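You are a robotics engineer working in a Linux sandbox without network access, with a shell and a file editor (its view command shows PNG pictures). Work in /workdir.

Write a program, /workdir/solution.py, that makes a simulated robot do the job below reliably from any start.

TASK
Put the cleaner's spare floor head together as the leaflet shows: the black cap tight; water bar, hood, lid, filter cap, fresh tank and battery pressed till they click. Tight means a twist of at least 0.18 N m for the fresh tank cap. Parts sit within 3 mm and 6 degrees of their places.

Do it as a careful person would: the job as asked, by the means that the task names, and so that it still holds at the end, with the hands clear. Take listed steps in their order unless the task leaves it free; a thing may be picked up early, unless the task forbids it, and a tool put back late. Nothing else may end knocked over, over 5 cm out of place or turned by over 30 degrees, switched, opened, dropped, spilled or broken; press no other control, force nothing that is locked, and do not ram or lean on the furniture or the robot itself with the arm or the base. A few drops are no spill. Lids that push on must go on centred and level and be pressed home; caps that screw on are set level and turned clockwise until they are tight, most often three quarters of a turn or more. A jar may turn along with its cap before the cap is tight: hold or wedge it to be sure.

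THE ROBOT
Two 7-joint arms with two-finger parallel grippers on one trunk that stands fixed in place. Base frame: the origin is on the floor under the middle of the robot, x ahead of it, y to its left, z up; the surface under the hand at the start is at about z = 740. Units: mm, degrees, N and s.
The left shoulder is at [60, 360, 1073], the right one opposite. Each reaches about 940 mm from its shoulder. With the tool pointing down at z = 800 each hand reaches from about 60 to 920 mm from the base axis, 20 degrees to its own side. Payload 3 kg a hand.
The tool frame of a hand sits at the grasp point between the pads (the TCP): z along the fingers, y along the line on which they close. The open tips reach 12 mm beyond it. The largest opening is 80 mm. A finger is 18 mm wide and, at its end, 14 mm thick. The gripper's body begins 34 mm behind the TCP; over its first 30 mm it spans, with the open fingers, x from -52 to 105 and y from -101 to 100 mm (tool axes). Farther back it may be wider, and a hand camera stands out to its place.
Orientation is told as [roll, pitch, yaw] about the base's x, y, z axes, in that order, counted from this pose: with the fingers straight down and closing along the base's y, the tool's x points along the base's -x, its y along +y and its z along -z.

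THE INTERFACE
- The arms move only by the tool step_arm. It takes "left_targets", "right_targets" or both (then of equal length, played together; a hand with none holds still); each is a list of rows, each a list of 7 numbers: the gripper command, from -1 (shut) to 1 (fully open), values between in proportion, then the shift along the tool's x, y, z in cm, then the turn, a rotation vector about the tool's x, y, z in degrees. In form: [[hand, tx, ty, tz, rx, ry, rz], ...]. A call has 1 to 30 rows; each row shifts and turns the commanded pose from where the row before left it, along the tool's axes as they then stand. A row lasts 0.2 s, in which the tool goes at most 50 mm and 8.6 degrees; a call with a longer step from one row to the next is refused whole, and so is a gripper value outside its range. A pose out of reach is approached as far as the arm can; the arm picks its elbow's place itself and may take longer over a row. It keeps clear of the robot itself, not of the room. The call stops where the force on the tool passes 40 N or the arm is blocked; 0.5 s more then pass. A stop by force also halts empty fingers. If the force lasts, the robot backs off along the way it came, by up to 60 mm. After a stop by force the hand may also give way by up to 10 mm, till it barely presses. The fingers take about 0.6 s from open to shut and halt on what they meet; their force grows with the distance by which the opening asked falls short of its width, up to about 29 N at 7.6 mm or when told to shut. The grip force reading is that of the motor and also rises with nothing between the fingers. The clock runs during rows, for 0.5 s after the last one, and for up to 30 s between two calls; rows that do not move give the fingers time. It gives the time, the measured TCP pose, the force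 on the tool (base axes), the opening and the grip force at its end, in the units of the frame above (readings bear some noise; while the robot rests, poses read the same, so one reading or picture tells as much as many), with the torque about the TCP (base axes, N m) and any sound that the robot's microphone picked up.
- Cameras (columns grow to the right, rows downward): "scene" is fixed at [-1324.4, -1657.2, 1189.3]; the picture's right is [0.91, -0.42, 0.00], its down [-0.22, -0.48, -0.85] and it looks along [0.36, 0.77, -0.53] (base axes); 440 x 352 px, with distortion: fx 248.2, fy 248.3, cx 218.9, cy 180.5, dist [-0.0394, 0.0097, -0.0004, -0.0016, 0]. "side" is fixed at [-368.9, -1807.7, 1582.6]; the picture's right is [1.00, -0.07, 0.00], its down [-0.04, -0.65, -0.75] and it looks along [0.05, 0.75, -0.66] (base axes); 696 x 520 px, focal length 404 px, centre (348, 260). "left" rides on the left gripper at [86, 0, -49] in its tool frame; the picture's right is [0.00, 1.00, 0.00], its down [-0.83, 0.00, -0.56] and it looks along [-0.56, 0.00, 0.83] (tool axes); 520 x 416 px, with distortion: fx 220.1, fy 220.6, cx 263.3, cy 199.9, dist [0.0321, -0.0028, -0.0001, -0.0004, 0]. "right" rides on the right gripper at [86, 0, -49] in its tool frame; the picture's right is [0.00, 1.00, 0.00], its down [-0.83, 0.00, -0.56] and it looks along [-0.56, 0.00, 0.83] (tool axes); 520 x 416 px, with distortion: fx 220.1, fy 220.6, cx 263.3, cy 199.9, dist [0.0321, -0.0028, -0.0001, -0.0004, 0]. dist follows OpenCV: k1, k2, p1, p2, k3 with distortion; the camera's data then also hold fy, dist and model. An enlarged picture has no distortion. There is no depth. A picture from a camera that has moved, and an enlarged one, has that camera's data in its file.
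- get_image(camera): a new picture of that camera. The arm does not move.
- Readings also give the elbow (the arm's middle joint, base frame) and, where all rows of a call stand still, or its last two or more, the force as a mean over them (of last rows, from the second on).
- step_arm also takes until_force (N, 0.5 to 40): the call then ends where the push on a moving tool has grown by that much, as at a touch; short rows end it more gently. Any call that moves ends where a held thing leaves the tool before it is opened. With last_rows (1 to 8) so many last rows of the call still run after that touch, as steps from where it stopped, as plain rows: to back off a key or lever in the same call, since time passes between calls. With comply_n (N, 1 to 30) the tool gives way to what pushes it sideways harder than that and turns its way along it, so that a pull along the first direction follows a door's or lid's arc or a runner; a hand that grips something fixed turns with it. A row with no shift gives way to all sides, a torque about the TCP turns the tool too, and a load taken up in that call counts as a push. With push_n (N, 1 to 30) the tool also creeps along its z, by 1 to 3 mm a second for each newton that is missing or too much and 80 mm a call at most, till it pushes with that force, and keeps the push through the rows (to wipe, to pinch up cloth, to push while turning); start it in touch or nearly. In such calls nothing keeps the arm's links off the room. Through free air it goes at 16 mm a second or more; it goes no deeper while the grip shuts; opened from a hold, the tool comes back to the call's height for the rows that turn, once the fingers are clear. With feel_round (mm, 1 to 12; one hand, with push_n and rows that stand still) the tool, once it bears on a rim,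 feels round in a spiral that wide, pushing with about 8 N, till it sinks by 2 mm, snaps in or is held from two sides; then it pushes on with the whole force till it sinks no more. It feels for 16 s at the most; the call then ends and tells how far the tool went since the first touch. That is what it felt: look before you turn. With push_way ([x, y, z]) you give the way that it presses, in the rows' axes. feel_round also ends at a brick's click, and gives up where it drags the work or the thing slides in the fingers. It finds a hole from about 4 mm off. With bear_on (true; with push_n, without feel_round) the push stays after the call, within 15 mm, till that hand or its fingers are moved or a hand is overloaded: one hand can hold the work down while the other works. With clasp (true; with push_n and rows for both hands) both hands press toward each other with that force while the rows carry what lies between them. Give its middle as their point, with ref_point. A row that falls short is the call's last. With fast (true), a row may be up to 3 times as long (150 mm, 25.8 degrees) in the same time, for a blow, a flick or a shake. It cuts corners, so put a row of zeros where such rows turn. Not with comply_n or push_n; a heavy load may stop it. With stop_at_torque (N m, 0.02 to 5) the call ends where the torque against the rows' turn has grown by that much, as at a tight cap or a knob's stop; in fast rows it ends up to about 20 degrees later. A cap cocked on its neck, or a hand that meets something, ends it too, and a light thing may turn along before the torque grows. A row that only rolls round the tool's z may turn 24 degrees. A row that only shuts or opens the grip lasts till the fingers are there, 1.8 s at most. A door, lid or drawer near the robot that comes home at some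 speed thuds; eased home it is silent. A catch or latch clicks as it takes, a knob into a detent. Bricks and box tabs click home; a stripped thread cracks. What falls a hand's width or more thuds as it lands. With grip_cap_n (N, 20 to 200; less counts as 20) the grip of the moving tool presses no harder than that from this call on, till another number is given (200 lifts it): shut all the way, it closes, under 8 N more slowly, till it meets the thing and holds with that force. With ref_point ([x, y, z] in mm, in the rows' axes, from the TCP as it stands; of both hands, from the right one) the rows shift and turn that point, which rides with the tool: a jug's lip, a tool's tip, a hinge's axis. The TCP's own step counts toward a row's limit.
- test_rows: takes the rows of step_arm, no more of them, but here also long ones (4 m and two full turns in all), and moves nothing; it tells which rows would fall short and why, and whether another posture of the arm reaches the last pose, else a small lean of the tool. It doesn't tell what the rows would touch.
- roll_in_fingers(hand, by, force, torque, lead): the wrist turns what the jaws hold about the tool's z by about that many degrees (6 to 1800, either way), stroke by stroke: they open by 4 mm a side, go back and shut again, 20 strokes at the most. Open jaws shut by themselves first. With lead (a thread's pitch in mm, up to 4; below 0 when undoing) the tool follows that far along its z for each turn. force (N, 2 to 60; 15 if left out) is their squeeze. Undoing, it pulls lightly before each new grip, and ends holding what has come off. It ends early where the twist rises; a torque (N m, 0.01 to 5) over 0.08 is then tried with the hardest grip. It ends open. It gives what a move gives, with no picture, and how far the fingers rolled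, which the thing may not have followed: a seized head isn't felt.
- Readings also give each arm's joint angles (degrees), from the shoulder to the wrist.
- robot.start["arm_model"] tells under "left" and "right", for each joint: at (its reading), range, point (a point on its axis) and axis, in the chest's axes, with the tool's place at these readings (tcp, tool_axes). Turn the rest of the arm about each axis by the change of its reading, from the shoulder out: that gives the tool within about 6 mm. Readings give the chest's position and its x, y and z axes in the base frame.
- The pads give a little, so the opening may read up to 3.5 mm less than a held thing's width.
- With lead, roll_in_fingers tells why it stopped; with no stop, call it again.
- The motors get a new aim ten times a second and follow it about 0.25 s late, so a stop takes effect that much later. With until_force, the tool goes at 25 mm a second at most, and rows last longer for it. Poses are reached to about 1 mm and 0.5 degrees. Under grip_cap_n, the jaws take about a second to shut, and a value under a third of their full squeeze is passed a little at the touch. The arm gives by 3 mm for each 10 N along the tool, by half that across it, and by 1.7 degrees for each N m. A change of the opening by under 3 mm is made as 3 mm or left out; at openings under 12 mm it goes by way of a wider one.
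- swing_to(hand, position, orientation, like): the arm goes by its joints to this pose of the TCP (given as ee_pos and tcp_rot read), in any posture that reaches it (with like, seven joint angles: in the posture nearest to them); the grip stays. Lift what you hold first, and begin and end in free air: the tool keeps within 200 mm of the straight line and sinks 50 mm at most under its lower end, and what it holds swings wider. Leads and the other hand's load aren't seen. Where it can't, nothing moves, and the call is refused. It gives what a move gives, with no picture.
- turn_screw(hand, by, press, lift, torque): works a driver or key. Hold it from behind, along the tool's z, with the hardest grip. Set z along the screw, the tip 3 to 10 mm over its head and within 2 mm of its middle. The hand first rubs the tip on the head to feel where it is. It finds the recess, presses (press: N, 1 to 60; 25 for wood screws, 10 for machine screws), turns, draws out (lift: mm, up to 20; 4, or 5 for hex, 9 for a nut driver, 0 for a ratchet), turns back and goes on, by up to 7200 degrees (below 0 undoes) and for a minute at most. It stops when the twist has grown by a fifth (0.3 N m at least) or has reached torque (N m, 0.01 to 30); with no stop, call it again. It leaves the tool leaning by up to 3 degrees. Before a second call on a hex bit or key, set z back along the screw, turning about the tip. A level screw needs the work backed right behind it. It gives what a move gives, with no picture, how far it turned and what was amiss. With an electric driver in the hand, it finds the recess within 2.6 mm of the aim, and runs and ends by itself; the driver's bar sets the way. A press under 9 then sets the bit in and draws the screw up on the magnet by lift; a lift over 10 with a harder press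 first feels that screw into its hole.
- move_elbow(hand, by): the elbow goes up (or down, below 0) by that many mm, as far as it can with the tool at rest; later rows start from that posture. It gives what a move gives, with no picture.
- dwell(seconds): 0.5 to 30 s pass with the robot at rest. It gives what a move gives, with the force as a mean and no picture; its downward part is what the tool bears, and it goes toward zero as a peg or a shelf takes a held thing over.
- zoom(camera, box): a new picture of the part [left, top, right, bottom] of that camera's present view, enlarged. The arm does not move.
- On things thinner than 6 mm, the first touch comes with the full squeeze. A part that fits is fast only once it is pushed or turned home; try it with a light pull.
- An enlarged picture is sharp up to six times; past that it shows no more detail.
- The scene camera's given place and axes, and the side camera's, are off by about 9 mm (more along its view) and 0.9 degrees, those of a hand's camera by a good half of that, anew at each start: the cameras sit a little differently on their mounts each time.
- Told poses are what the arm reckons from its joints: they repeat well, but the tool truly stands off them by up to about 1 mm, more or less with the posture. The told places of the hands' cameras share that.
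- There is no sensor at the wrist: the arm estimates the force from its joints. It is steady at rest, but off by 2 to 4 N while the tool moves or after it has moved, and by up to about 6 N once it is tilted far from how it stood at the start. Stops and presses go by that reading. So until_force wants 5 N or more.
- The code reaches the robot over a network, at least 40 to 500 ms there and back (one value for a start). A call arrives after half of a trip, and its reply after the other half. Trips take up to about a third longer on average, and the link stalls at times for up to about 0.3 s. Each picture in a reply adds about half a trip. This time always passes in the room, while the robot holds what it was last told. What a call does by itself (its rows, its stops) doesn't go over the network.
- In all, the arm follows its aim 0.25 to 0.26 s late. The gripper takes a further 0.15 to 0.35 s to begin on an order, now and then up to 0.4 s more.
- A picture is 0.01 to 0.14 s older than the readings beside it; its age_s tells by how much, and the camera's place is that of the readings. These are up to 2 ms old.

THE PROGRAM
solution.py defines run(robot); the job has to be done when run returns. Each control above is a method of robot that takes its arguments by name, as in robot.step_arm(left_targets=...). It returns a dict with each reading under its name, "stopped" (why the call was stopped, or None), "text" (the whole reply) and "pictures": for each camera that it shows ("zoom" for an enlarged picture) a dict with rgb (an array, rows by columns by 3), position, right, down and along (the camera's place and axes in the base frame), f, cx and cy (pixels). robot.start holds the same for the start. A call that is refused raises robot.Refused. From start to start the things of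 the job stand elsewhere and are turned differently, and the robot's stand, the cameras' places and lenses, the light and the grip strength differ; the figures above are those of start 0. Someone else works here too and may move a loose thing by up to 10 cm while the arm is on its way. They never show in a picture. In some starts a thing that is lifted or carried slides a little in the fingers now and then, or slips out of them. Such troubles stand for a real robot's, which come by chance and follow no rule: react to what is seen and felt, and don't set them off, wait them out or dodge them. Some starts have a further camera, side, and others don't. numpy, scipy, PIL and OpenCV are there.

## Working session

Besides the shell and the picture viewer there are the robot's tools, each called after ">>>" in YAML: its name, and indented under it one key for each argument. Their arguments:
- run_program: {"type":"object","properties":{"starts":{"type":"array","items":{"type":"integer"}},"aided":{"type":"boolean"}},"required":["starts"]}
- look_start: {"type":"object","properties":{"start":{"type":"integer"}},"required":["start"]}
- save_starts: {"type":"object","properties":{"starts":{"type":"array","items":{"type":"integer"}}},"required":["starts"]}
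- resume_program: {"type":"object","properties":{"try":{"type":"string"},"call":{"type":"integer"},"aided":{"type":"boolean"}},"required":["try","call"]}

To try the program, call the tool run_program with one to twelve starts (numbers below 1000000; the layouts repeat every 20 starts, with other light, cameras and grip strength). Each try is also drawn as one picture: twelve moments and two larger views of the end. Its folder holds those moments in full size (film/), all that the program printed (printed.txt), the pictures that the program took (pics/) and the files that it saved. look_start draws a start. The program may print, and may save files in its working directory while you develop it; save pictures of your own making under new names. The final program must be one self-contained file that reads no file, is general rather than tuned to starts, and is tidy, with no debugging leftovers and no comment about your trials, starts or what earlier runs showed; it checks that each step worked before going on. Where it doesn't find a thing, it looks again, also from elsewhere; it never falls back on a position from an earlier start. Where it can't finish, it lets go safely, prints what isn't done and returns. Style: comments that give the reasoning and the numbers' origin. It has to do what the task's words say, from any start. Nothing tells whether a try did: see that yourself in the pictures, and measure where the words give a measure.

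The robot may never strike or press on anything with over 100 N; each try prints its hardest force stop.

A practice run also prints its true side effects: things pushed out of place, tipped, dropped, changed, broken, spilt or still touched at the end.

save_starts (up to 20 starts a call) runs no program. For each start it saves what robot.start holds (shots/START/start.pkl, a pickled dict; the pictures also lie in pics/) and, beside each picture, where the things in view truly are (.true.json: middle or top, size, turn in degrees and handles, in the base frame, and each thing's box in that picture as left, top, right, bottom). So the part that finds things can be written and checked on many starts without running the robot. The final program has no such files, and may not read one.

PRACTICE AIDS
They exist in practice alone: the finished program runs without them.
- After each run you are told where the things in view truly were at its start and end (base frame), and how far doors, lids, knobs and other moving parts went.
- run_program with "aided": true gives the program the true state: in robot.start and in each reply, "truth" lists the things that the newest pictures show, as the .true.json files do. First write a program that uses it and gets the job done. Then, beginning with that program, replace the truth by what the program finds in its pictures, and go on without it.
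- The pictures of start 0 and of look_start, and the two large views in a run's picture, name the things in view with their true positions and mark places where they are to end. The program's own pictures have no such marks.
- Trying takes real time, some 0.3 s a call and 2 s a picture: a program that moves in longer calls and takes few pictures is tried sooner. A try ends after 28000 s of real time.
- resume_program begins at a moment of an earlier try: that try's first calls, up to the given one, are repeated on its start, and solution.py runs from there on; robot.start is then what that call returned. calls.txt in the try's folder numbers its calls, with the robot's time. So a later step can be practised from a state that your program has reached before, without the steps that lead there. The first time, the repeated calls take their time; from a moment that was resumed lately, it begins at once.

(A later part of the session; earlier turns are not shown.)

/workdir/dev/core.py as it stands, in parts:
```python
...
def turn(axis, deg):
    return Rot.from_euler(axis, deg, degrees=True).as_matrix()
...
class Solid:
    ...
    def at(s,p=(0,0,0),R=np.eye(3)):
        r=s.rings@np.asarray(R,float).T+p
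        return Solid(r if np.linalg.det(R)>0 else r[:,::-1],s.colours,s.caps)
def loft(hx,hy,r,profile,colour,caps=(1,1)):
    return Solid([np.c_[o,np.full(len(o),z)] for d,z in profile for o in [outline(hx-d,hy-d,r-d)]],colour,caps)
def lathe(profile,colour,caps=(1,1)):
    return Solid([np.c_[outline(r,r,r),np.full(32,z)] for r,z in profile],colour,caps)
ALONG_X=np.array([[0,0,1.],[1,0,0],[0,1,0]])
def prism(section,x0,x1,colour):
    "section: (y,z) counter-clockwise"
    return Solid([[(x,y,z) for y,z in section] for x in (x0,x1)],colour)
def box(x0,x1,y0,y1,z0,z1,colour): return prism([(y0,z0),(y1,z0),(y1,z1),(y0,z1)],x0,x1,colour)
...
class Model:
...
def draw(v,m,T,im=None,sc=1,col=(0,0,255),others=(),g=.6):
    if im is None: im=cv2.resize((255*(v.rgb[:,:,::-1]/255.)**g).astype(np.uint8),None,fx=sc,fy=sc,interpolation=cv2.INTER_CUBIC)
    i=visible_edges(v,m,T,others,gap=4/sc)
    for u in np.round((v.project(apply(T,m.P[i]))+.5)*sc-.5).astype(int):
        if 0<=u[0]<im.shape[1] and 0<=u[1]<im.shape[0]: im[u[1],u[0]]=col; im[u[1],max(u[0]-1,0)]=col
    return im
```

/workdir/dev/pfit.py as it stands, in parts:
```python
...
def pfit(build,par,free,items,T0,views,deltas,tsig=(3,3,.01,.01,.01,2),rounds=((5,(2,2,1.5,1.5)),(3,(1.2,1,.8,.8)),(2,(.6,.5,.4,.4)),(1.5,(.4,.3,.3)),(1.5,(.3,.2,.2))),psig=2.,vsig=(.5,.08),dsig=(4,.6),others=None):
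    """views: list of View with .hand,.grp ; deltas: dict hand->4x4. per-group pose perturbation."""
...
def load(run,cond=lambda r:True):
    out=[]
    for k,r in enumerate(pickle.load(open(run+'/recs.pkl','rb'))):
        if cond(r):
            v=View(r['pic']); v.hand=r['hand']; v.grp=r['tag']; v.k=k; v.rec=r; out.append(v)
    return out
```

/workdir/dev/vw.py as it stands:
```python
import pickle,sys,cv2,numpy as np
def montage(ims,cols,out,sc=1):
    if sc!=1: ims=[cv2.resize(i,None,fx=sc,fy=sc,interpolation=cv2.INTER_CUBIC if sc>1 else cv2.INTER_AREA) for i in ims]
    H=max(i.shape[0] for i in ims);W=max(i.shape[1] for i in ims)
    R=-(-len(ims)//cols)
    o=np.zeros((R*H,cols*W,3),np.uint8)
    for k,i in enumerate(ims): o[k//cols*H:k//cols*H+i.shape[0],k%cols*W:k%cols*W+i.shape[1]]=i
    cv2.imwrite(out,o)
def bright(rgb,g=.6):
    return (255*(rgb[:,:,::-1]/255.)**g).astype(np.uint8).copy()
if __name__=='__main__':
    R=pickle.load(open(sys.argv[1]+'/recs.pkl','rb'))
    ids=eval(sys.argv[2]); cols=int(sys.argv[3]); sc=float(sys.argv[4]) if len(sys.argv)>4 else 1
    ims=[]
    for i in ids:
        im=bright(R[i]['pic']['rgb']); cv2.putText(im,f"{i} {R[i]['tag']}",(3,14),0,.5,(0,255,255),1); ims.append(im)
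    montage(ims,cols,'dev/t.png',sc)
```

View /workdir/dev/t.png

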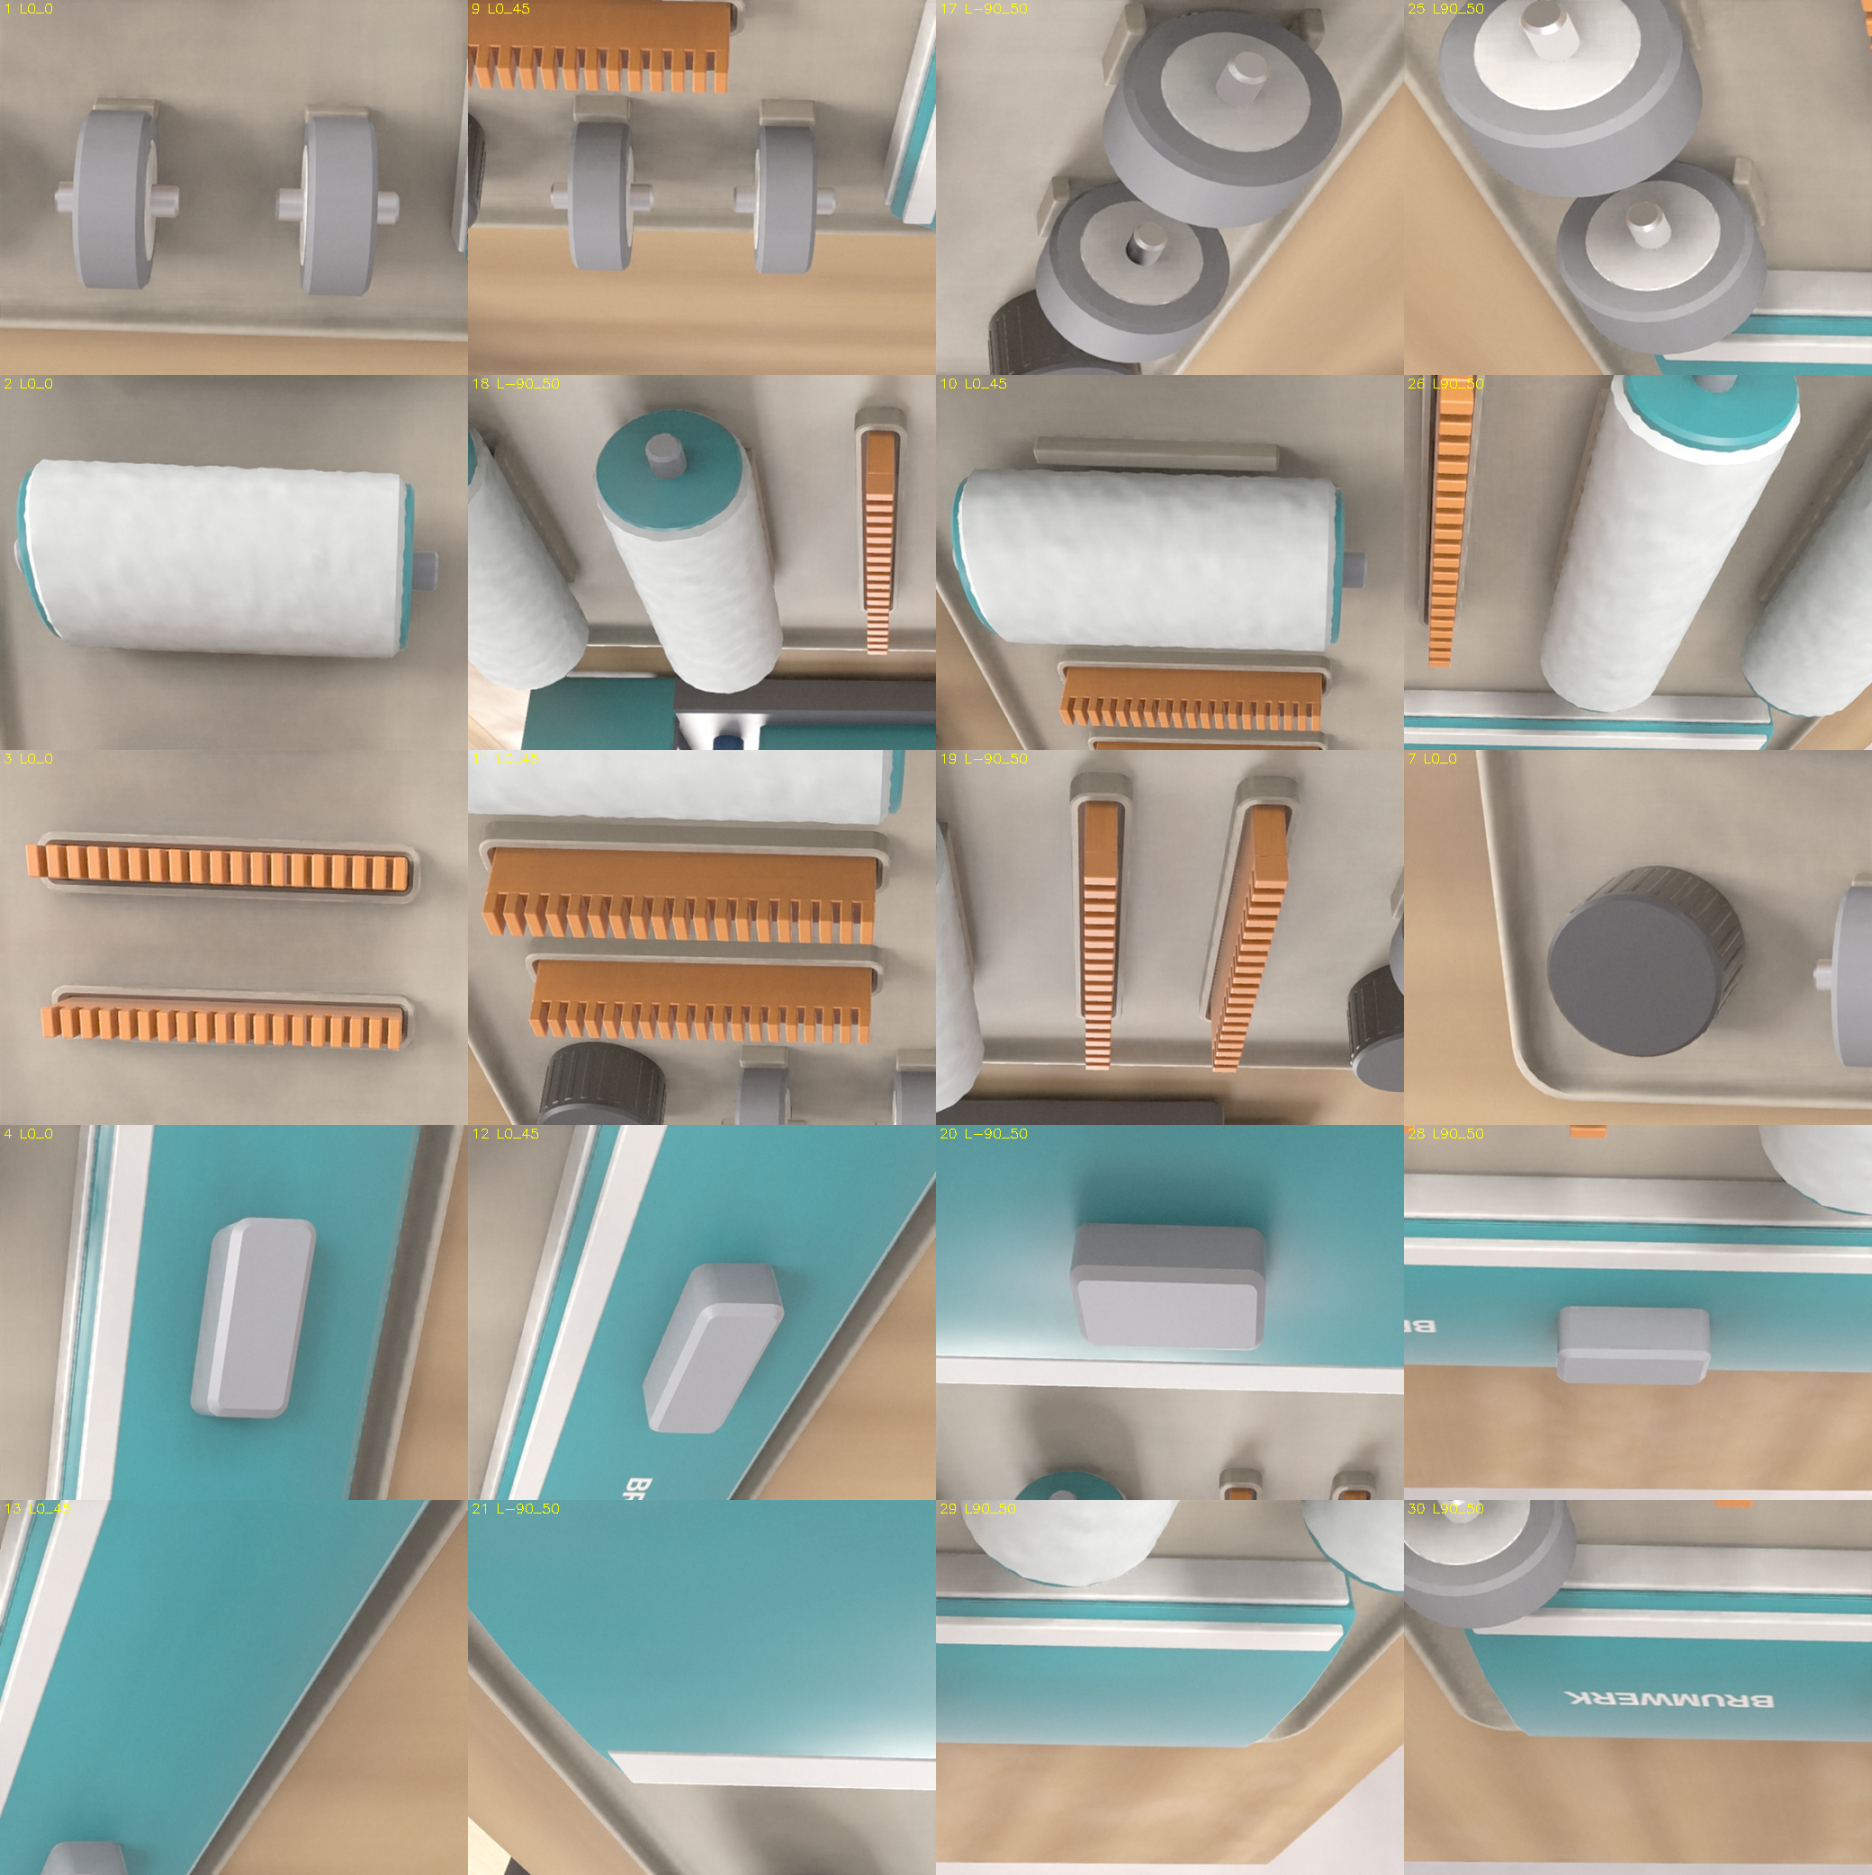

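```bash
cd /workdir; python3 dev/vw.py runs/006_start18 "[56+12*v+k for k in (1,2,3,7,9) for v in (0,1,2,3)]" 4 0.85; cp dev/t.png dev/t2.png;  python3 dev/vw.py runs/006_start18 "[56+12*v+k for k in (4,5,6,8) for v in (0,1,)]+[56+12*v+k for k in (10,11) for v in (0,1,2,6)]" 4 0.7
```

```text
(no output)
```

View /workdir/dev/t2.png

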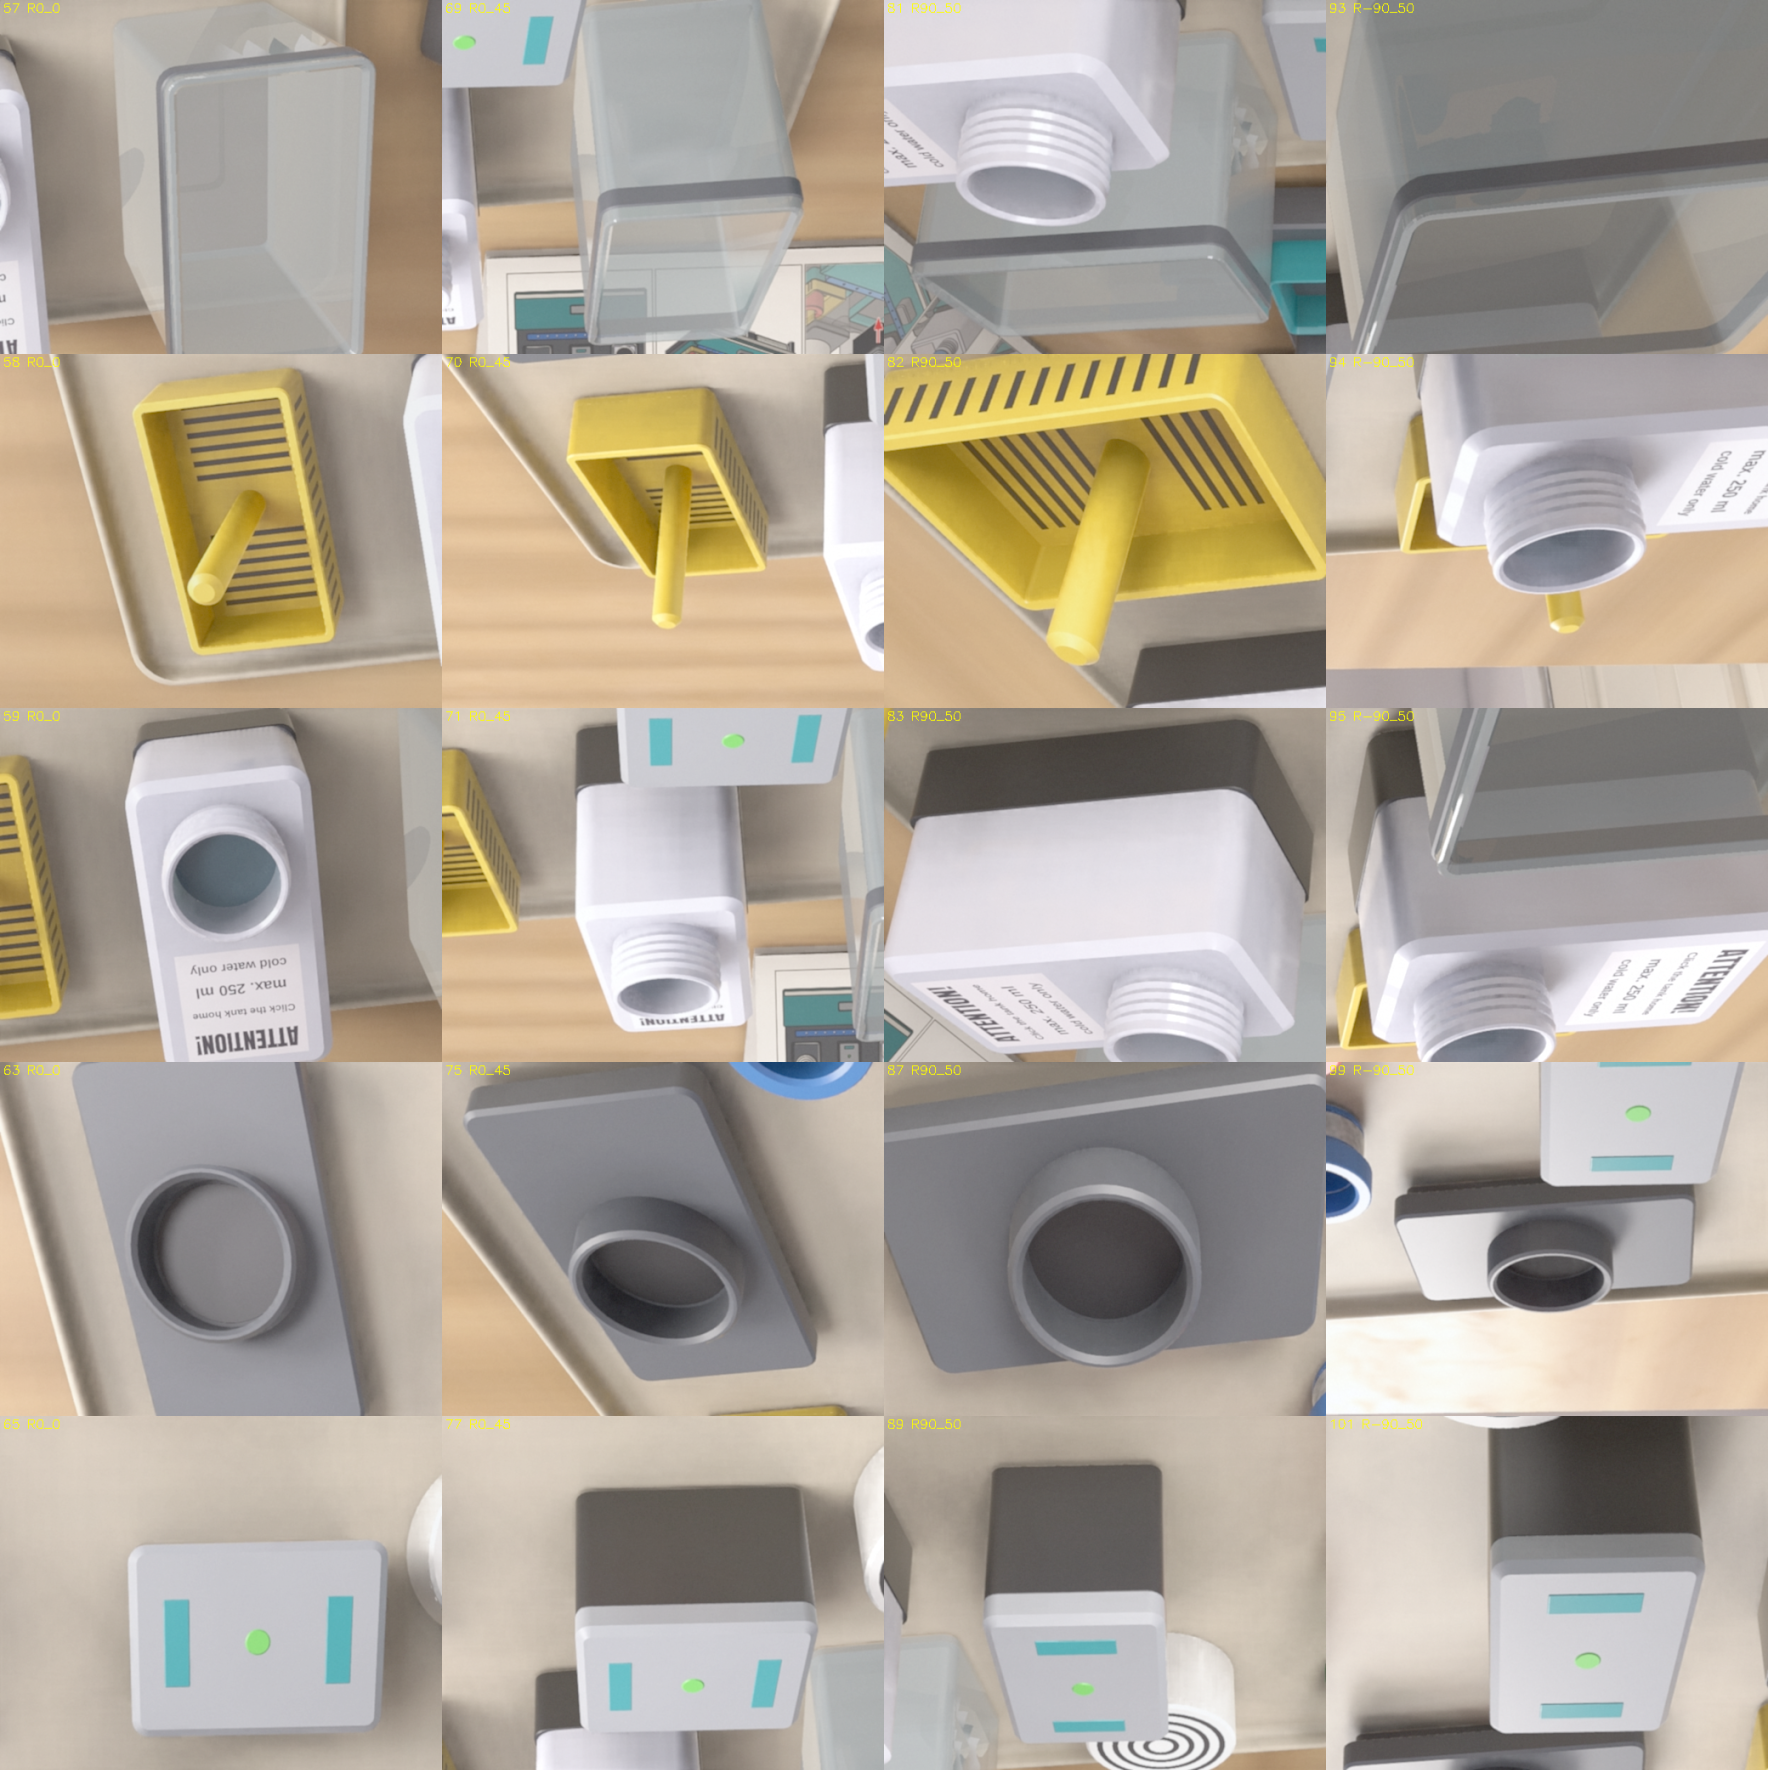

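View /workdir/dev/t.png

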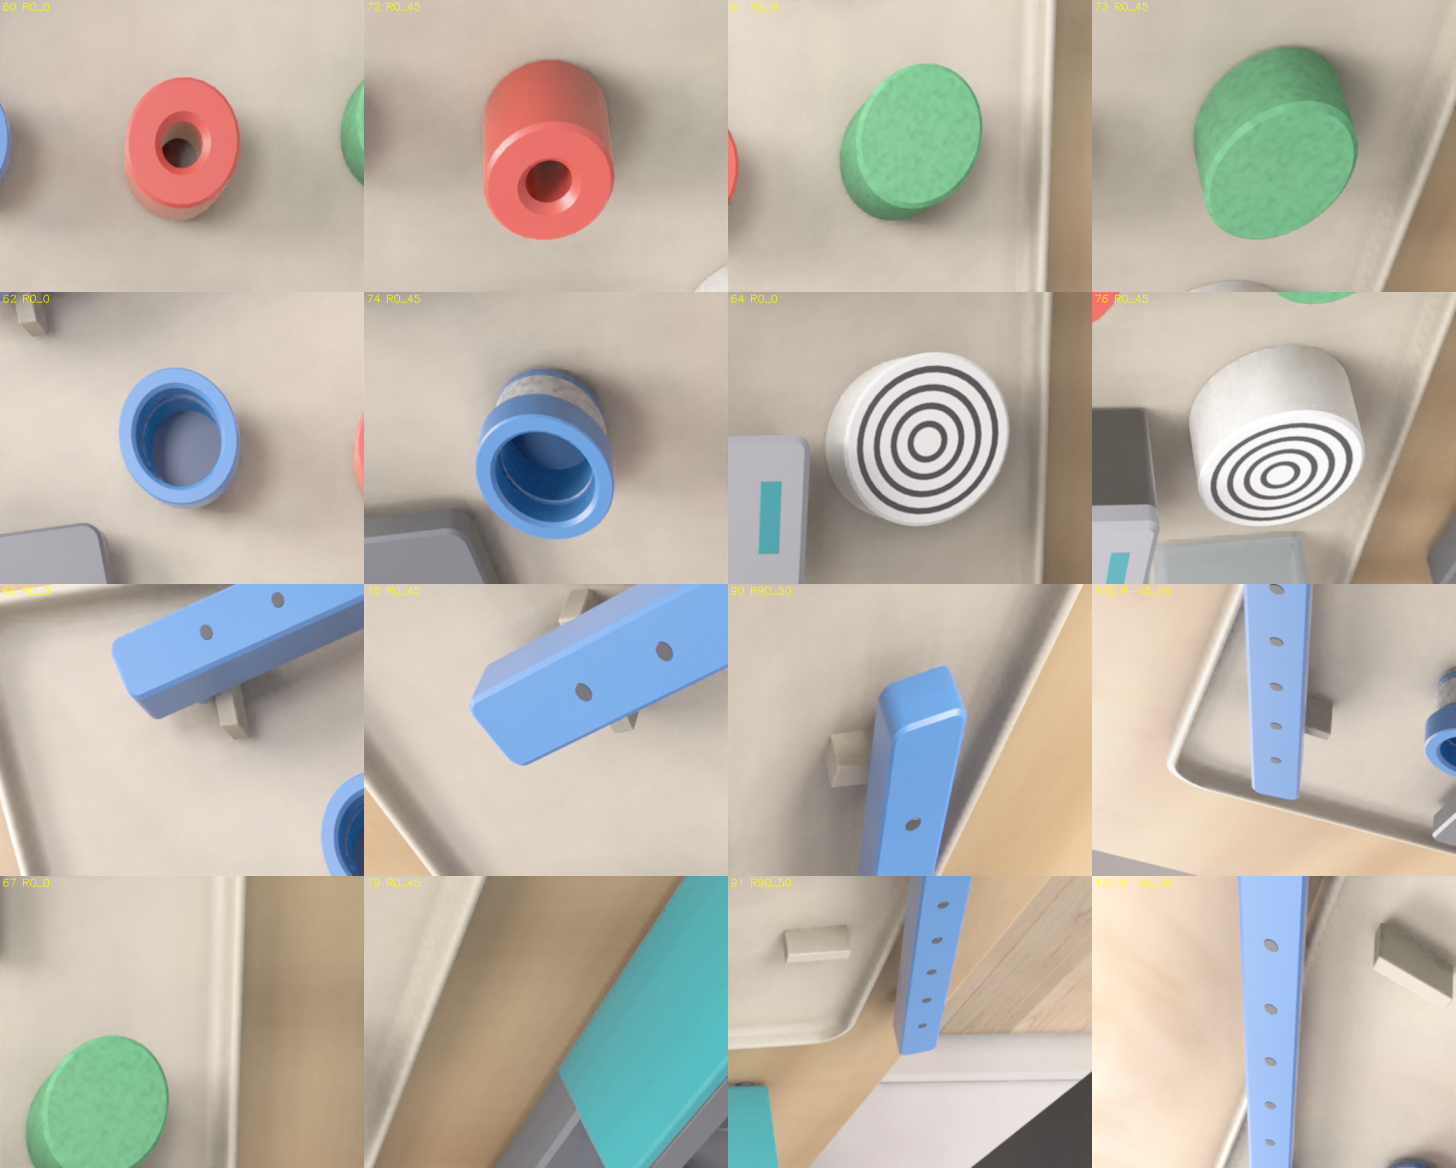

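```bash
cd /workdir; cat > dev/m_parts.py <<'E'
from pfit import *
import m_chassis
from m_chassis import rim
CH=dict(z0=8,px=136,py0=-76,py1=92,pr=6,pz=22,pc=1,cy0=-130,cy1=-58,cz=52,ry=-102,rw=5.5,rb=20,rc=3,rch=5,cx0=124.3,cx1=132.1,cx2=135.7,ty0=-130,ty1=-58,tz=52,
 my0=-122,my1=-75.2,mz=42,mx0=4,mx1=11.8,kx=52.8,ky=6.8,kr=3,kz=32,kw=2,kc=1.3,kch=2,kX=68,kY=-67,sr=8,sz=34,si=4.2,sc=1.5,sch=1.5,sX=100,sY=-38,
 fX=92,fy0=91.2,fy1=130,fz=32,wy=116,ww=4.5,wb=18.5,wc=3,wch=5,fx0=9.1,fx1=17,fx2=19.9,dx=31.7,dy=51.7,dr=5.2,dz=40,dw=3,dc=1.8,dch=3,dX=92,dY=32,ex=29.7,ey=51.7,er=5.2,ez=40,ew=3,eX=-92,eY=32,
 bx=25.5,by=33.5,br=5.1,bz=36,bw=3,bY=14,ux=25,uy=15,ur=8,uz=34.5,uc=3,uY=72,tr=16,Tz=76,ti=11.9,tY=72)
NS=types.SimpleNamespace
chassis=m_chassis.build(NS(**CH))
def sym(prof): return [(r,-z) for r,z in prof[::-1]]+prof
def wheel(p): return [lathe(sym([(p.w_r,p.w_h-p.w_c),(p.w_r-p.w_c2,p.w_h),(p.w_hub,p.w_h),(p.w_hub,p.w_hh),(p.w_a,p.w_hh),(p.w_a,p.w_l-1),(p.w_a-1,p.w_l)]),'g').at(R=ALONG_X)]
def roller(p): return [lathe(sym([(p.r_r,p.r_h-p.r_c),(p.r_r-p.r_c,p.r_h),(p.r_e,p.r_h),(p.r_e,p.r_eh),(p.r_a,p.r_eh),(p.r_a,p.r_l)]),'g').at(R=ALONG_X)]
def comb(p): return [box(-p.c_x,p.c_x,-p.c_y,p.c_y,0,p.c_z,'o')]+[box(x-p.c_t,x+p.c_t,-p.c_y,p.c_y,p.c_z,p.c_top,'o') for x in np.linspace(-p.c_x+p.c_t,p.c_x-p.c_t,18)]
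def cap(p): return [lathe([(p.k_r,0),(p.k_r,p.k_h-p.k_c),(p.k_r-p.k_c,p.k_h)],'k')]
def hood(p): return [prism([(p.h_y0,0),(p.h_y1,0),(p.h_y1,p.h_z1),(p.h_ya,p.h_za),(p.h_yb,p.h_zb),(p.h_yc,p.h_zc),(p.h_y0,p.h_z0)],-p.h_x,p.h_x,'t'),
   loft(p.n_x,p.n_y,p.n_r,[(0,p.n_z0),(0,p.n_z-p.n_c),(p.n_c,p.n_z)],'g').at((0,p.n_Y,0)),
   box(-p.s_x,p.s_x,p.s_y0,p.s_y1,p.s_z0,p.s_z1,'w'),box(-p.u_x,p.u_x,p.u_y0,p.h_y0,p.u_z0,p.u_z1,'w')]
def dirty(p): return [loft(p.d_x,p.d_y,p.d_r,[(0,0),(0,p.d_z),(p.d_w,p.d_z),(p.d_w,2)],'g'),loft(p.d_x+.2,p.d_y+.2,p.d_r,[(0,p.d_b0),(0,p.d_b1)],'g',(0,0))]
def basket(p): return [loft(p.b_x,p.b_y,p.b_r,[(0,0),(0,p.b_z),(p.b_w,p.b_z),(p.b_w,p.b_f)],'y'),lathe([(p.b_p,p.b_f),(p.b_p,p.b_top-p.b_c),(p.b_p-p.b_c2,p.b_top)],'y')]
def fresh(p): return [loft(p.f_x,p.f_y,p.f_r,[(0,0),(0,p.f_b)],'k'),loft(p.f_x,p.f_y,p.f_r,[(0,p.f_b),(0,p.f_z-p.f_c),(p.f_c,p.f_z)],'w'),lathe([(p.f_n,p.f_z),(p.f_n,p.f_top),(p.f_i,p.f_top),(p.f_i,p.f_z+.1)],'w',(0,0)).at((0,p.f_Y,0))]
def lid(p): return [loft(p.l_px,p.l_py,3,[(0,0),(0,p.l_z0)],'k'),loft(p.l_x,p.l_y,p.l_r,[(0,p.l_z0),(0,p.l_z-p.l_c),(p.l_c,p.l_z)],'k'),lathe([(p.l_o,p.l_z),(p.l_o,p.l_top-p.l_oc),(p.l_o-p.l_oc,p.l_top),(p.l_i+p.l_ic,p.l_top),(p.l_i,p.l_top-p.l_ic),(p.l_i,p.l_z)],'k',(0,0))]
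def battery(p): return [loft(p.a_x,p.a_y,p.a_r,[(0,0),(0,p.a_b)],'k'),loft(p.a_x,p.a_y,p.a_r,[(0,p.a_b),(0,p.a_z-p.a_c),(p.a_c,p.a_z)],'g'),*[box(-p.a_tx,p.a_tx,s*p.a_tY-p.a_ty,s*p.a_tY+p.a_ty,p.a_z,p.a_z+.3,'t') for s in(-1,1)],lathe([(p.a_l,p.a_z),(p.a_l,p.a_z+.4)],'g')]
def floatr(p): return [lathe([(p.o_r,0),(p.o_r,p.o_z-p.o_c),(p.o_r-p.o_c,p.o_z),(p.o_i+p.o_ic,p.o_z),(p.o_i,p.o_z-p.o_ic2),(p.o_i,0)],'r',(0,0))]
def foam(p): return [lathe([(p.g_r,0),(p.g_r,p.g_z-p.g_c),(p.g_r-p.g_c,p.g_z)],'r')]
def sieve(p): return [lathe([(p.v_b,0),(p.v_b,p.v_f),(p.v_r,p.v_f),(p.v_r,p.v_z),(p.v_i+p.v_c,p.v_z),(p.v_i,p.v_z-p.v_c),(p.v_i,2)],'r')]
def vent(p): return [lathe([(p.t_r,0),(p.t_r,p.t_z-p.t_c),(p.t_r-p.t_c,p.t_z)],'r')]+[lathe([(p.t_0+k*p.t_s+p.t_w,p.t_z),(p.t_0+k*p.t_s+p.t_w,p.t_z+.1),(p.t_0+k*p.t_s,p.t_z+.1),(p.t_0+k*p.t_s,p.t_z)],'k',(0,0)) for k in range(4)]
def bar(p): return [loft(p.e_x,p.e_y,p.e_r,[(0,p.e_b),(0,p.e_z-p.e_c),(p.e_c,p.e_z)],'b')]+[lathe([(p.e_p,0),(p.e_p,p.e_b)],'b').at((x,0,0)) for x in(-100,100)]+[lathe([(p.e_h,p.e_z),(p.e_h,p.e_z+.1)],'k').at((x*p.e_s,0,0)) for x in np.arange(-4.5,5)]
par=dict(w_r=22,w_h=7,w_c=1.5,w_c2=1.5,w_hub=14,w_hh=7.5,w_a=3.5,w_l=15,r_r=23,r_h=52,r_c=2,r_e=20,r_eh=54.5,r_a=4,r_l=62,c_x=50,c_y=4,c_z=20,c_t=1.6,c_top=28,k_r=20,k_h=22,k_c=1,
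 h_x=139.5,h_y0=-39.5,h_y1=40.5,h_z1=18,h_ya=30,h_za=24,h_yb=-10,h_zb=25,h_yc=-36,h_zc=19,h_z0=16,n_x=22,n_y=11,n_r=4,n_z0=25,n_z=38,n_c=2,n_Y=4,s_x=136,s_y0=-36,s_y1=-29,s_z0=19,s_z1=22,u_x=136,u_y0=-40.5,u_z0=1,u_z1=12,
 d_x=28,d_y=48,d_r=4,d_z=78,d_w=2.2,d_b0=70,d_b1=75,b_x=24.5,b_y=44.5,b_r=3,b_z=22,b_w=2,b_f=2,b_p=4.5,b_top=66,b_c=2,b_c2=2,
 f_x=26,f_y=48,f_r=5,f_b=22,f_z=66,f_c=2.5,f_n=17,f_top=82,f_i=14,f_Y=-22,l_px=25,l_py=45,l_z0=8,l_x=28,l_y=48,l_r=4,l_z=15,l_c=1,l_o=21.5,l_top=27,l_oc=.8,l_i=18.3,l_ic=1,
 a_x=22,a_y=30,a_r=3,a_b=44,a_z=52,a_c=1.5,a_tx=10,a_tY=19,a_ty=3,a_l=3,o_r=15,o_z=24,o_c=1,o_i=5.5,o_ic=2,o_ic2=2,g_r=17.5,g_z=22,g_c=1.5,v_b=13,v_f=15,v_r=16.5,v_z=23,v_i=11.5,v_c=1,
 t_r=24.5,t_z=27,t_c=1.5,t_0=4,t_s=5,t_w=2,e_x=115,e_y=7,e_r=2.5,e_b=10,e_z=24,e_c=1,e_p=3.8,e_h=1.5,e_s=20)
place=dict(wheel=(681,418,766,-91),wheel2=(680,364,766,-91),roller=(438,355,767,-91),roller2=(515,354,767,-91),comb=(576,352,744,-91),comb2=(618,351,744,-91),cap=(682,301,744,0),hood=(562,494,744,-1),
  dirty=(653,-124,744,-84),basket=(674,-301,744,-84),floatr=(480,-201,744,0),foam=(473,-135,744,0),sieve=(477,-266,744,0),bar=(401,-222,743,-71),lid=(547,-314,744,-84),vent=(545,-130,744,0),fresh=(664,-214,744,-84),battery=(554,-192,744,3),chassis=(533.3,87.5,740,-90.1))
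for k,v in place.items():
    for a,x in zip('XYZA',v): par[f'{k}{a}']=x
par['barB']=0;par['barC']=0
def scene(names):
    def build(p):
        S=[]
        for k in names:
            f=(lambda p:chassis) if k=='chassis' else globals()[k.rstrip('2')]
            R=turn('z',getattr(p,k+'A'))
            if k=='bar': R=R@turn('xy',[p.barB,p.barC])
            S+=[s.at([getattr(p,k+a) for a in 'XYZ'],R) for s in f(p)]
        return S
    return build
PRE=dict(wheel='w',roller='r',comb='c',cap='k',hood='hnsu',dirty='d',basket='b',floatr='o',foam='g',sieve='v',bar='e',lid='l',vent='t',fresh='f',battery='a',chassis='')
def posepar(names): return [k+a for k in names for a in ('XY' if k in('cap','floatr','foam','sieve','vent') else 'XYA')]
def shapepar(names): return [k for k in par if k[1]=='_' and k[0] in ''.join(PRE[n.rstrip('2')] for n in names)]
E
cat > dev/t.py <<'E'
from m_parts import *
views=load('runs/006_start18',lambda r:r['tag'][0]=='R')
D={'right':np.eye(4)}
names=['chassis','floatr','foam','sieve','vent','basket','lid']
p,T,gp=pfit(scene(names),par,[],None,np.eye(4),[v for v in views if not v.rec['zoom']],D,tsig=[.01]*3+[1e-5]*3,rounds=((14,(6,6,5,5,4,4)),(8,(3,3,2,2,2)),(5,(1.5,1.5,1,1))),vsig=(.2,.05))
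p,T,gp=pfit(scene(names),par,posepar(names),None,np.eye(4),views,D,tsig=[.01]*3+[1e-5]*3,rounds=((5,(2,2,1.5,1.5)),(3,(1.2,1,.8,.8)),(2,(.6,.5,.4,.4))),psig=.7)
par.update(p)
pickle.dump((par,D),open('dev/p_right.pkl','wb'))
m=Model(scene(names+['dirty','fresh','battery','bar'])(NS(**par)))
montage([draw(v,m,T) for v in views if v.k in(57,69,58,70,59,83,63,75,65,77,62,74,76,72,90,138)],4,'dev/t.png',.85)
E
time python3 dev/t.py
```

```text
round 14 14231 0.778
round 8 14314 0.668
round 5 14326 0.529

pose [ 0. -0. -0.  0.  0.  0.]
{'right': array([-0.63, -0.88, -3.81,  0.03, -0.23,  0.8 ])}
round 5 77131 0.753
round 3 76879 0.676
round 2 76711 0.561
chassisX=533.5(?0.4), chassisY=87.9, chassisA=-90.2, floatrX=480.3, floatrY=-201.2, foamX=473.1, foamY=-135.4, sieveX=477.3, sieveY=-266.0, ventX=545.0, ventY=-129.7, basketX=675.2, basketY=-301.5, basketA=-84.0, lidX=547.0, lidY=-314.7, lidA=-83.8
pose [ 0. -0. -0.  0.  0. -0.]
{'right': array([-1.12, -0.95, -4.05,  0.14, -0.2 ,  0.79])}
real	0m10.453s
user	0m19.182s
sys	0m0.980s
```

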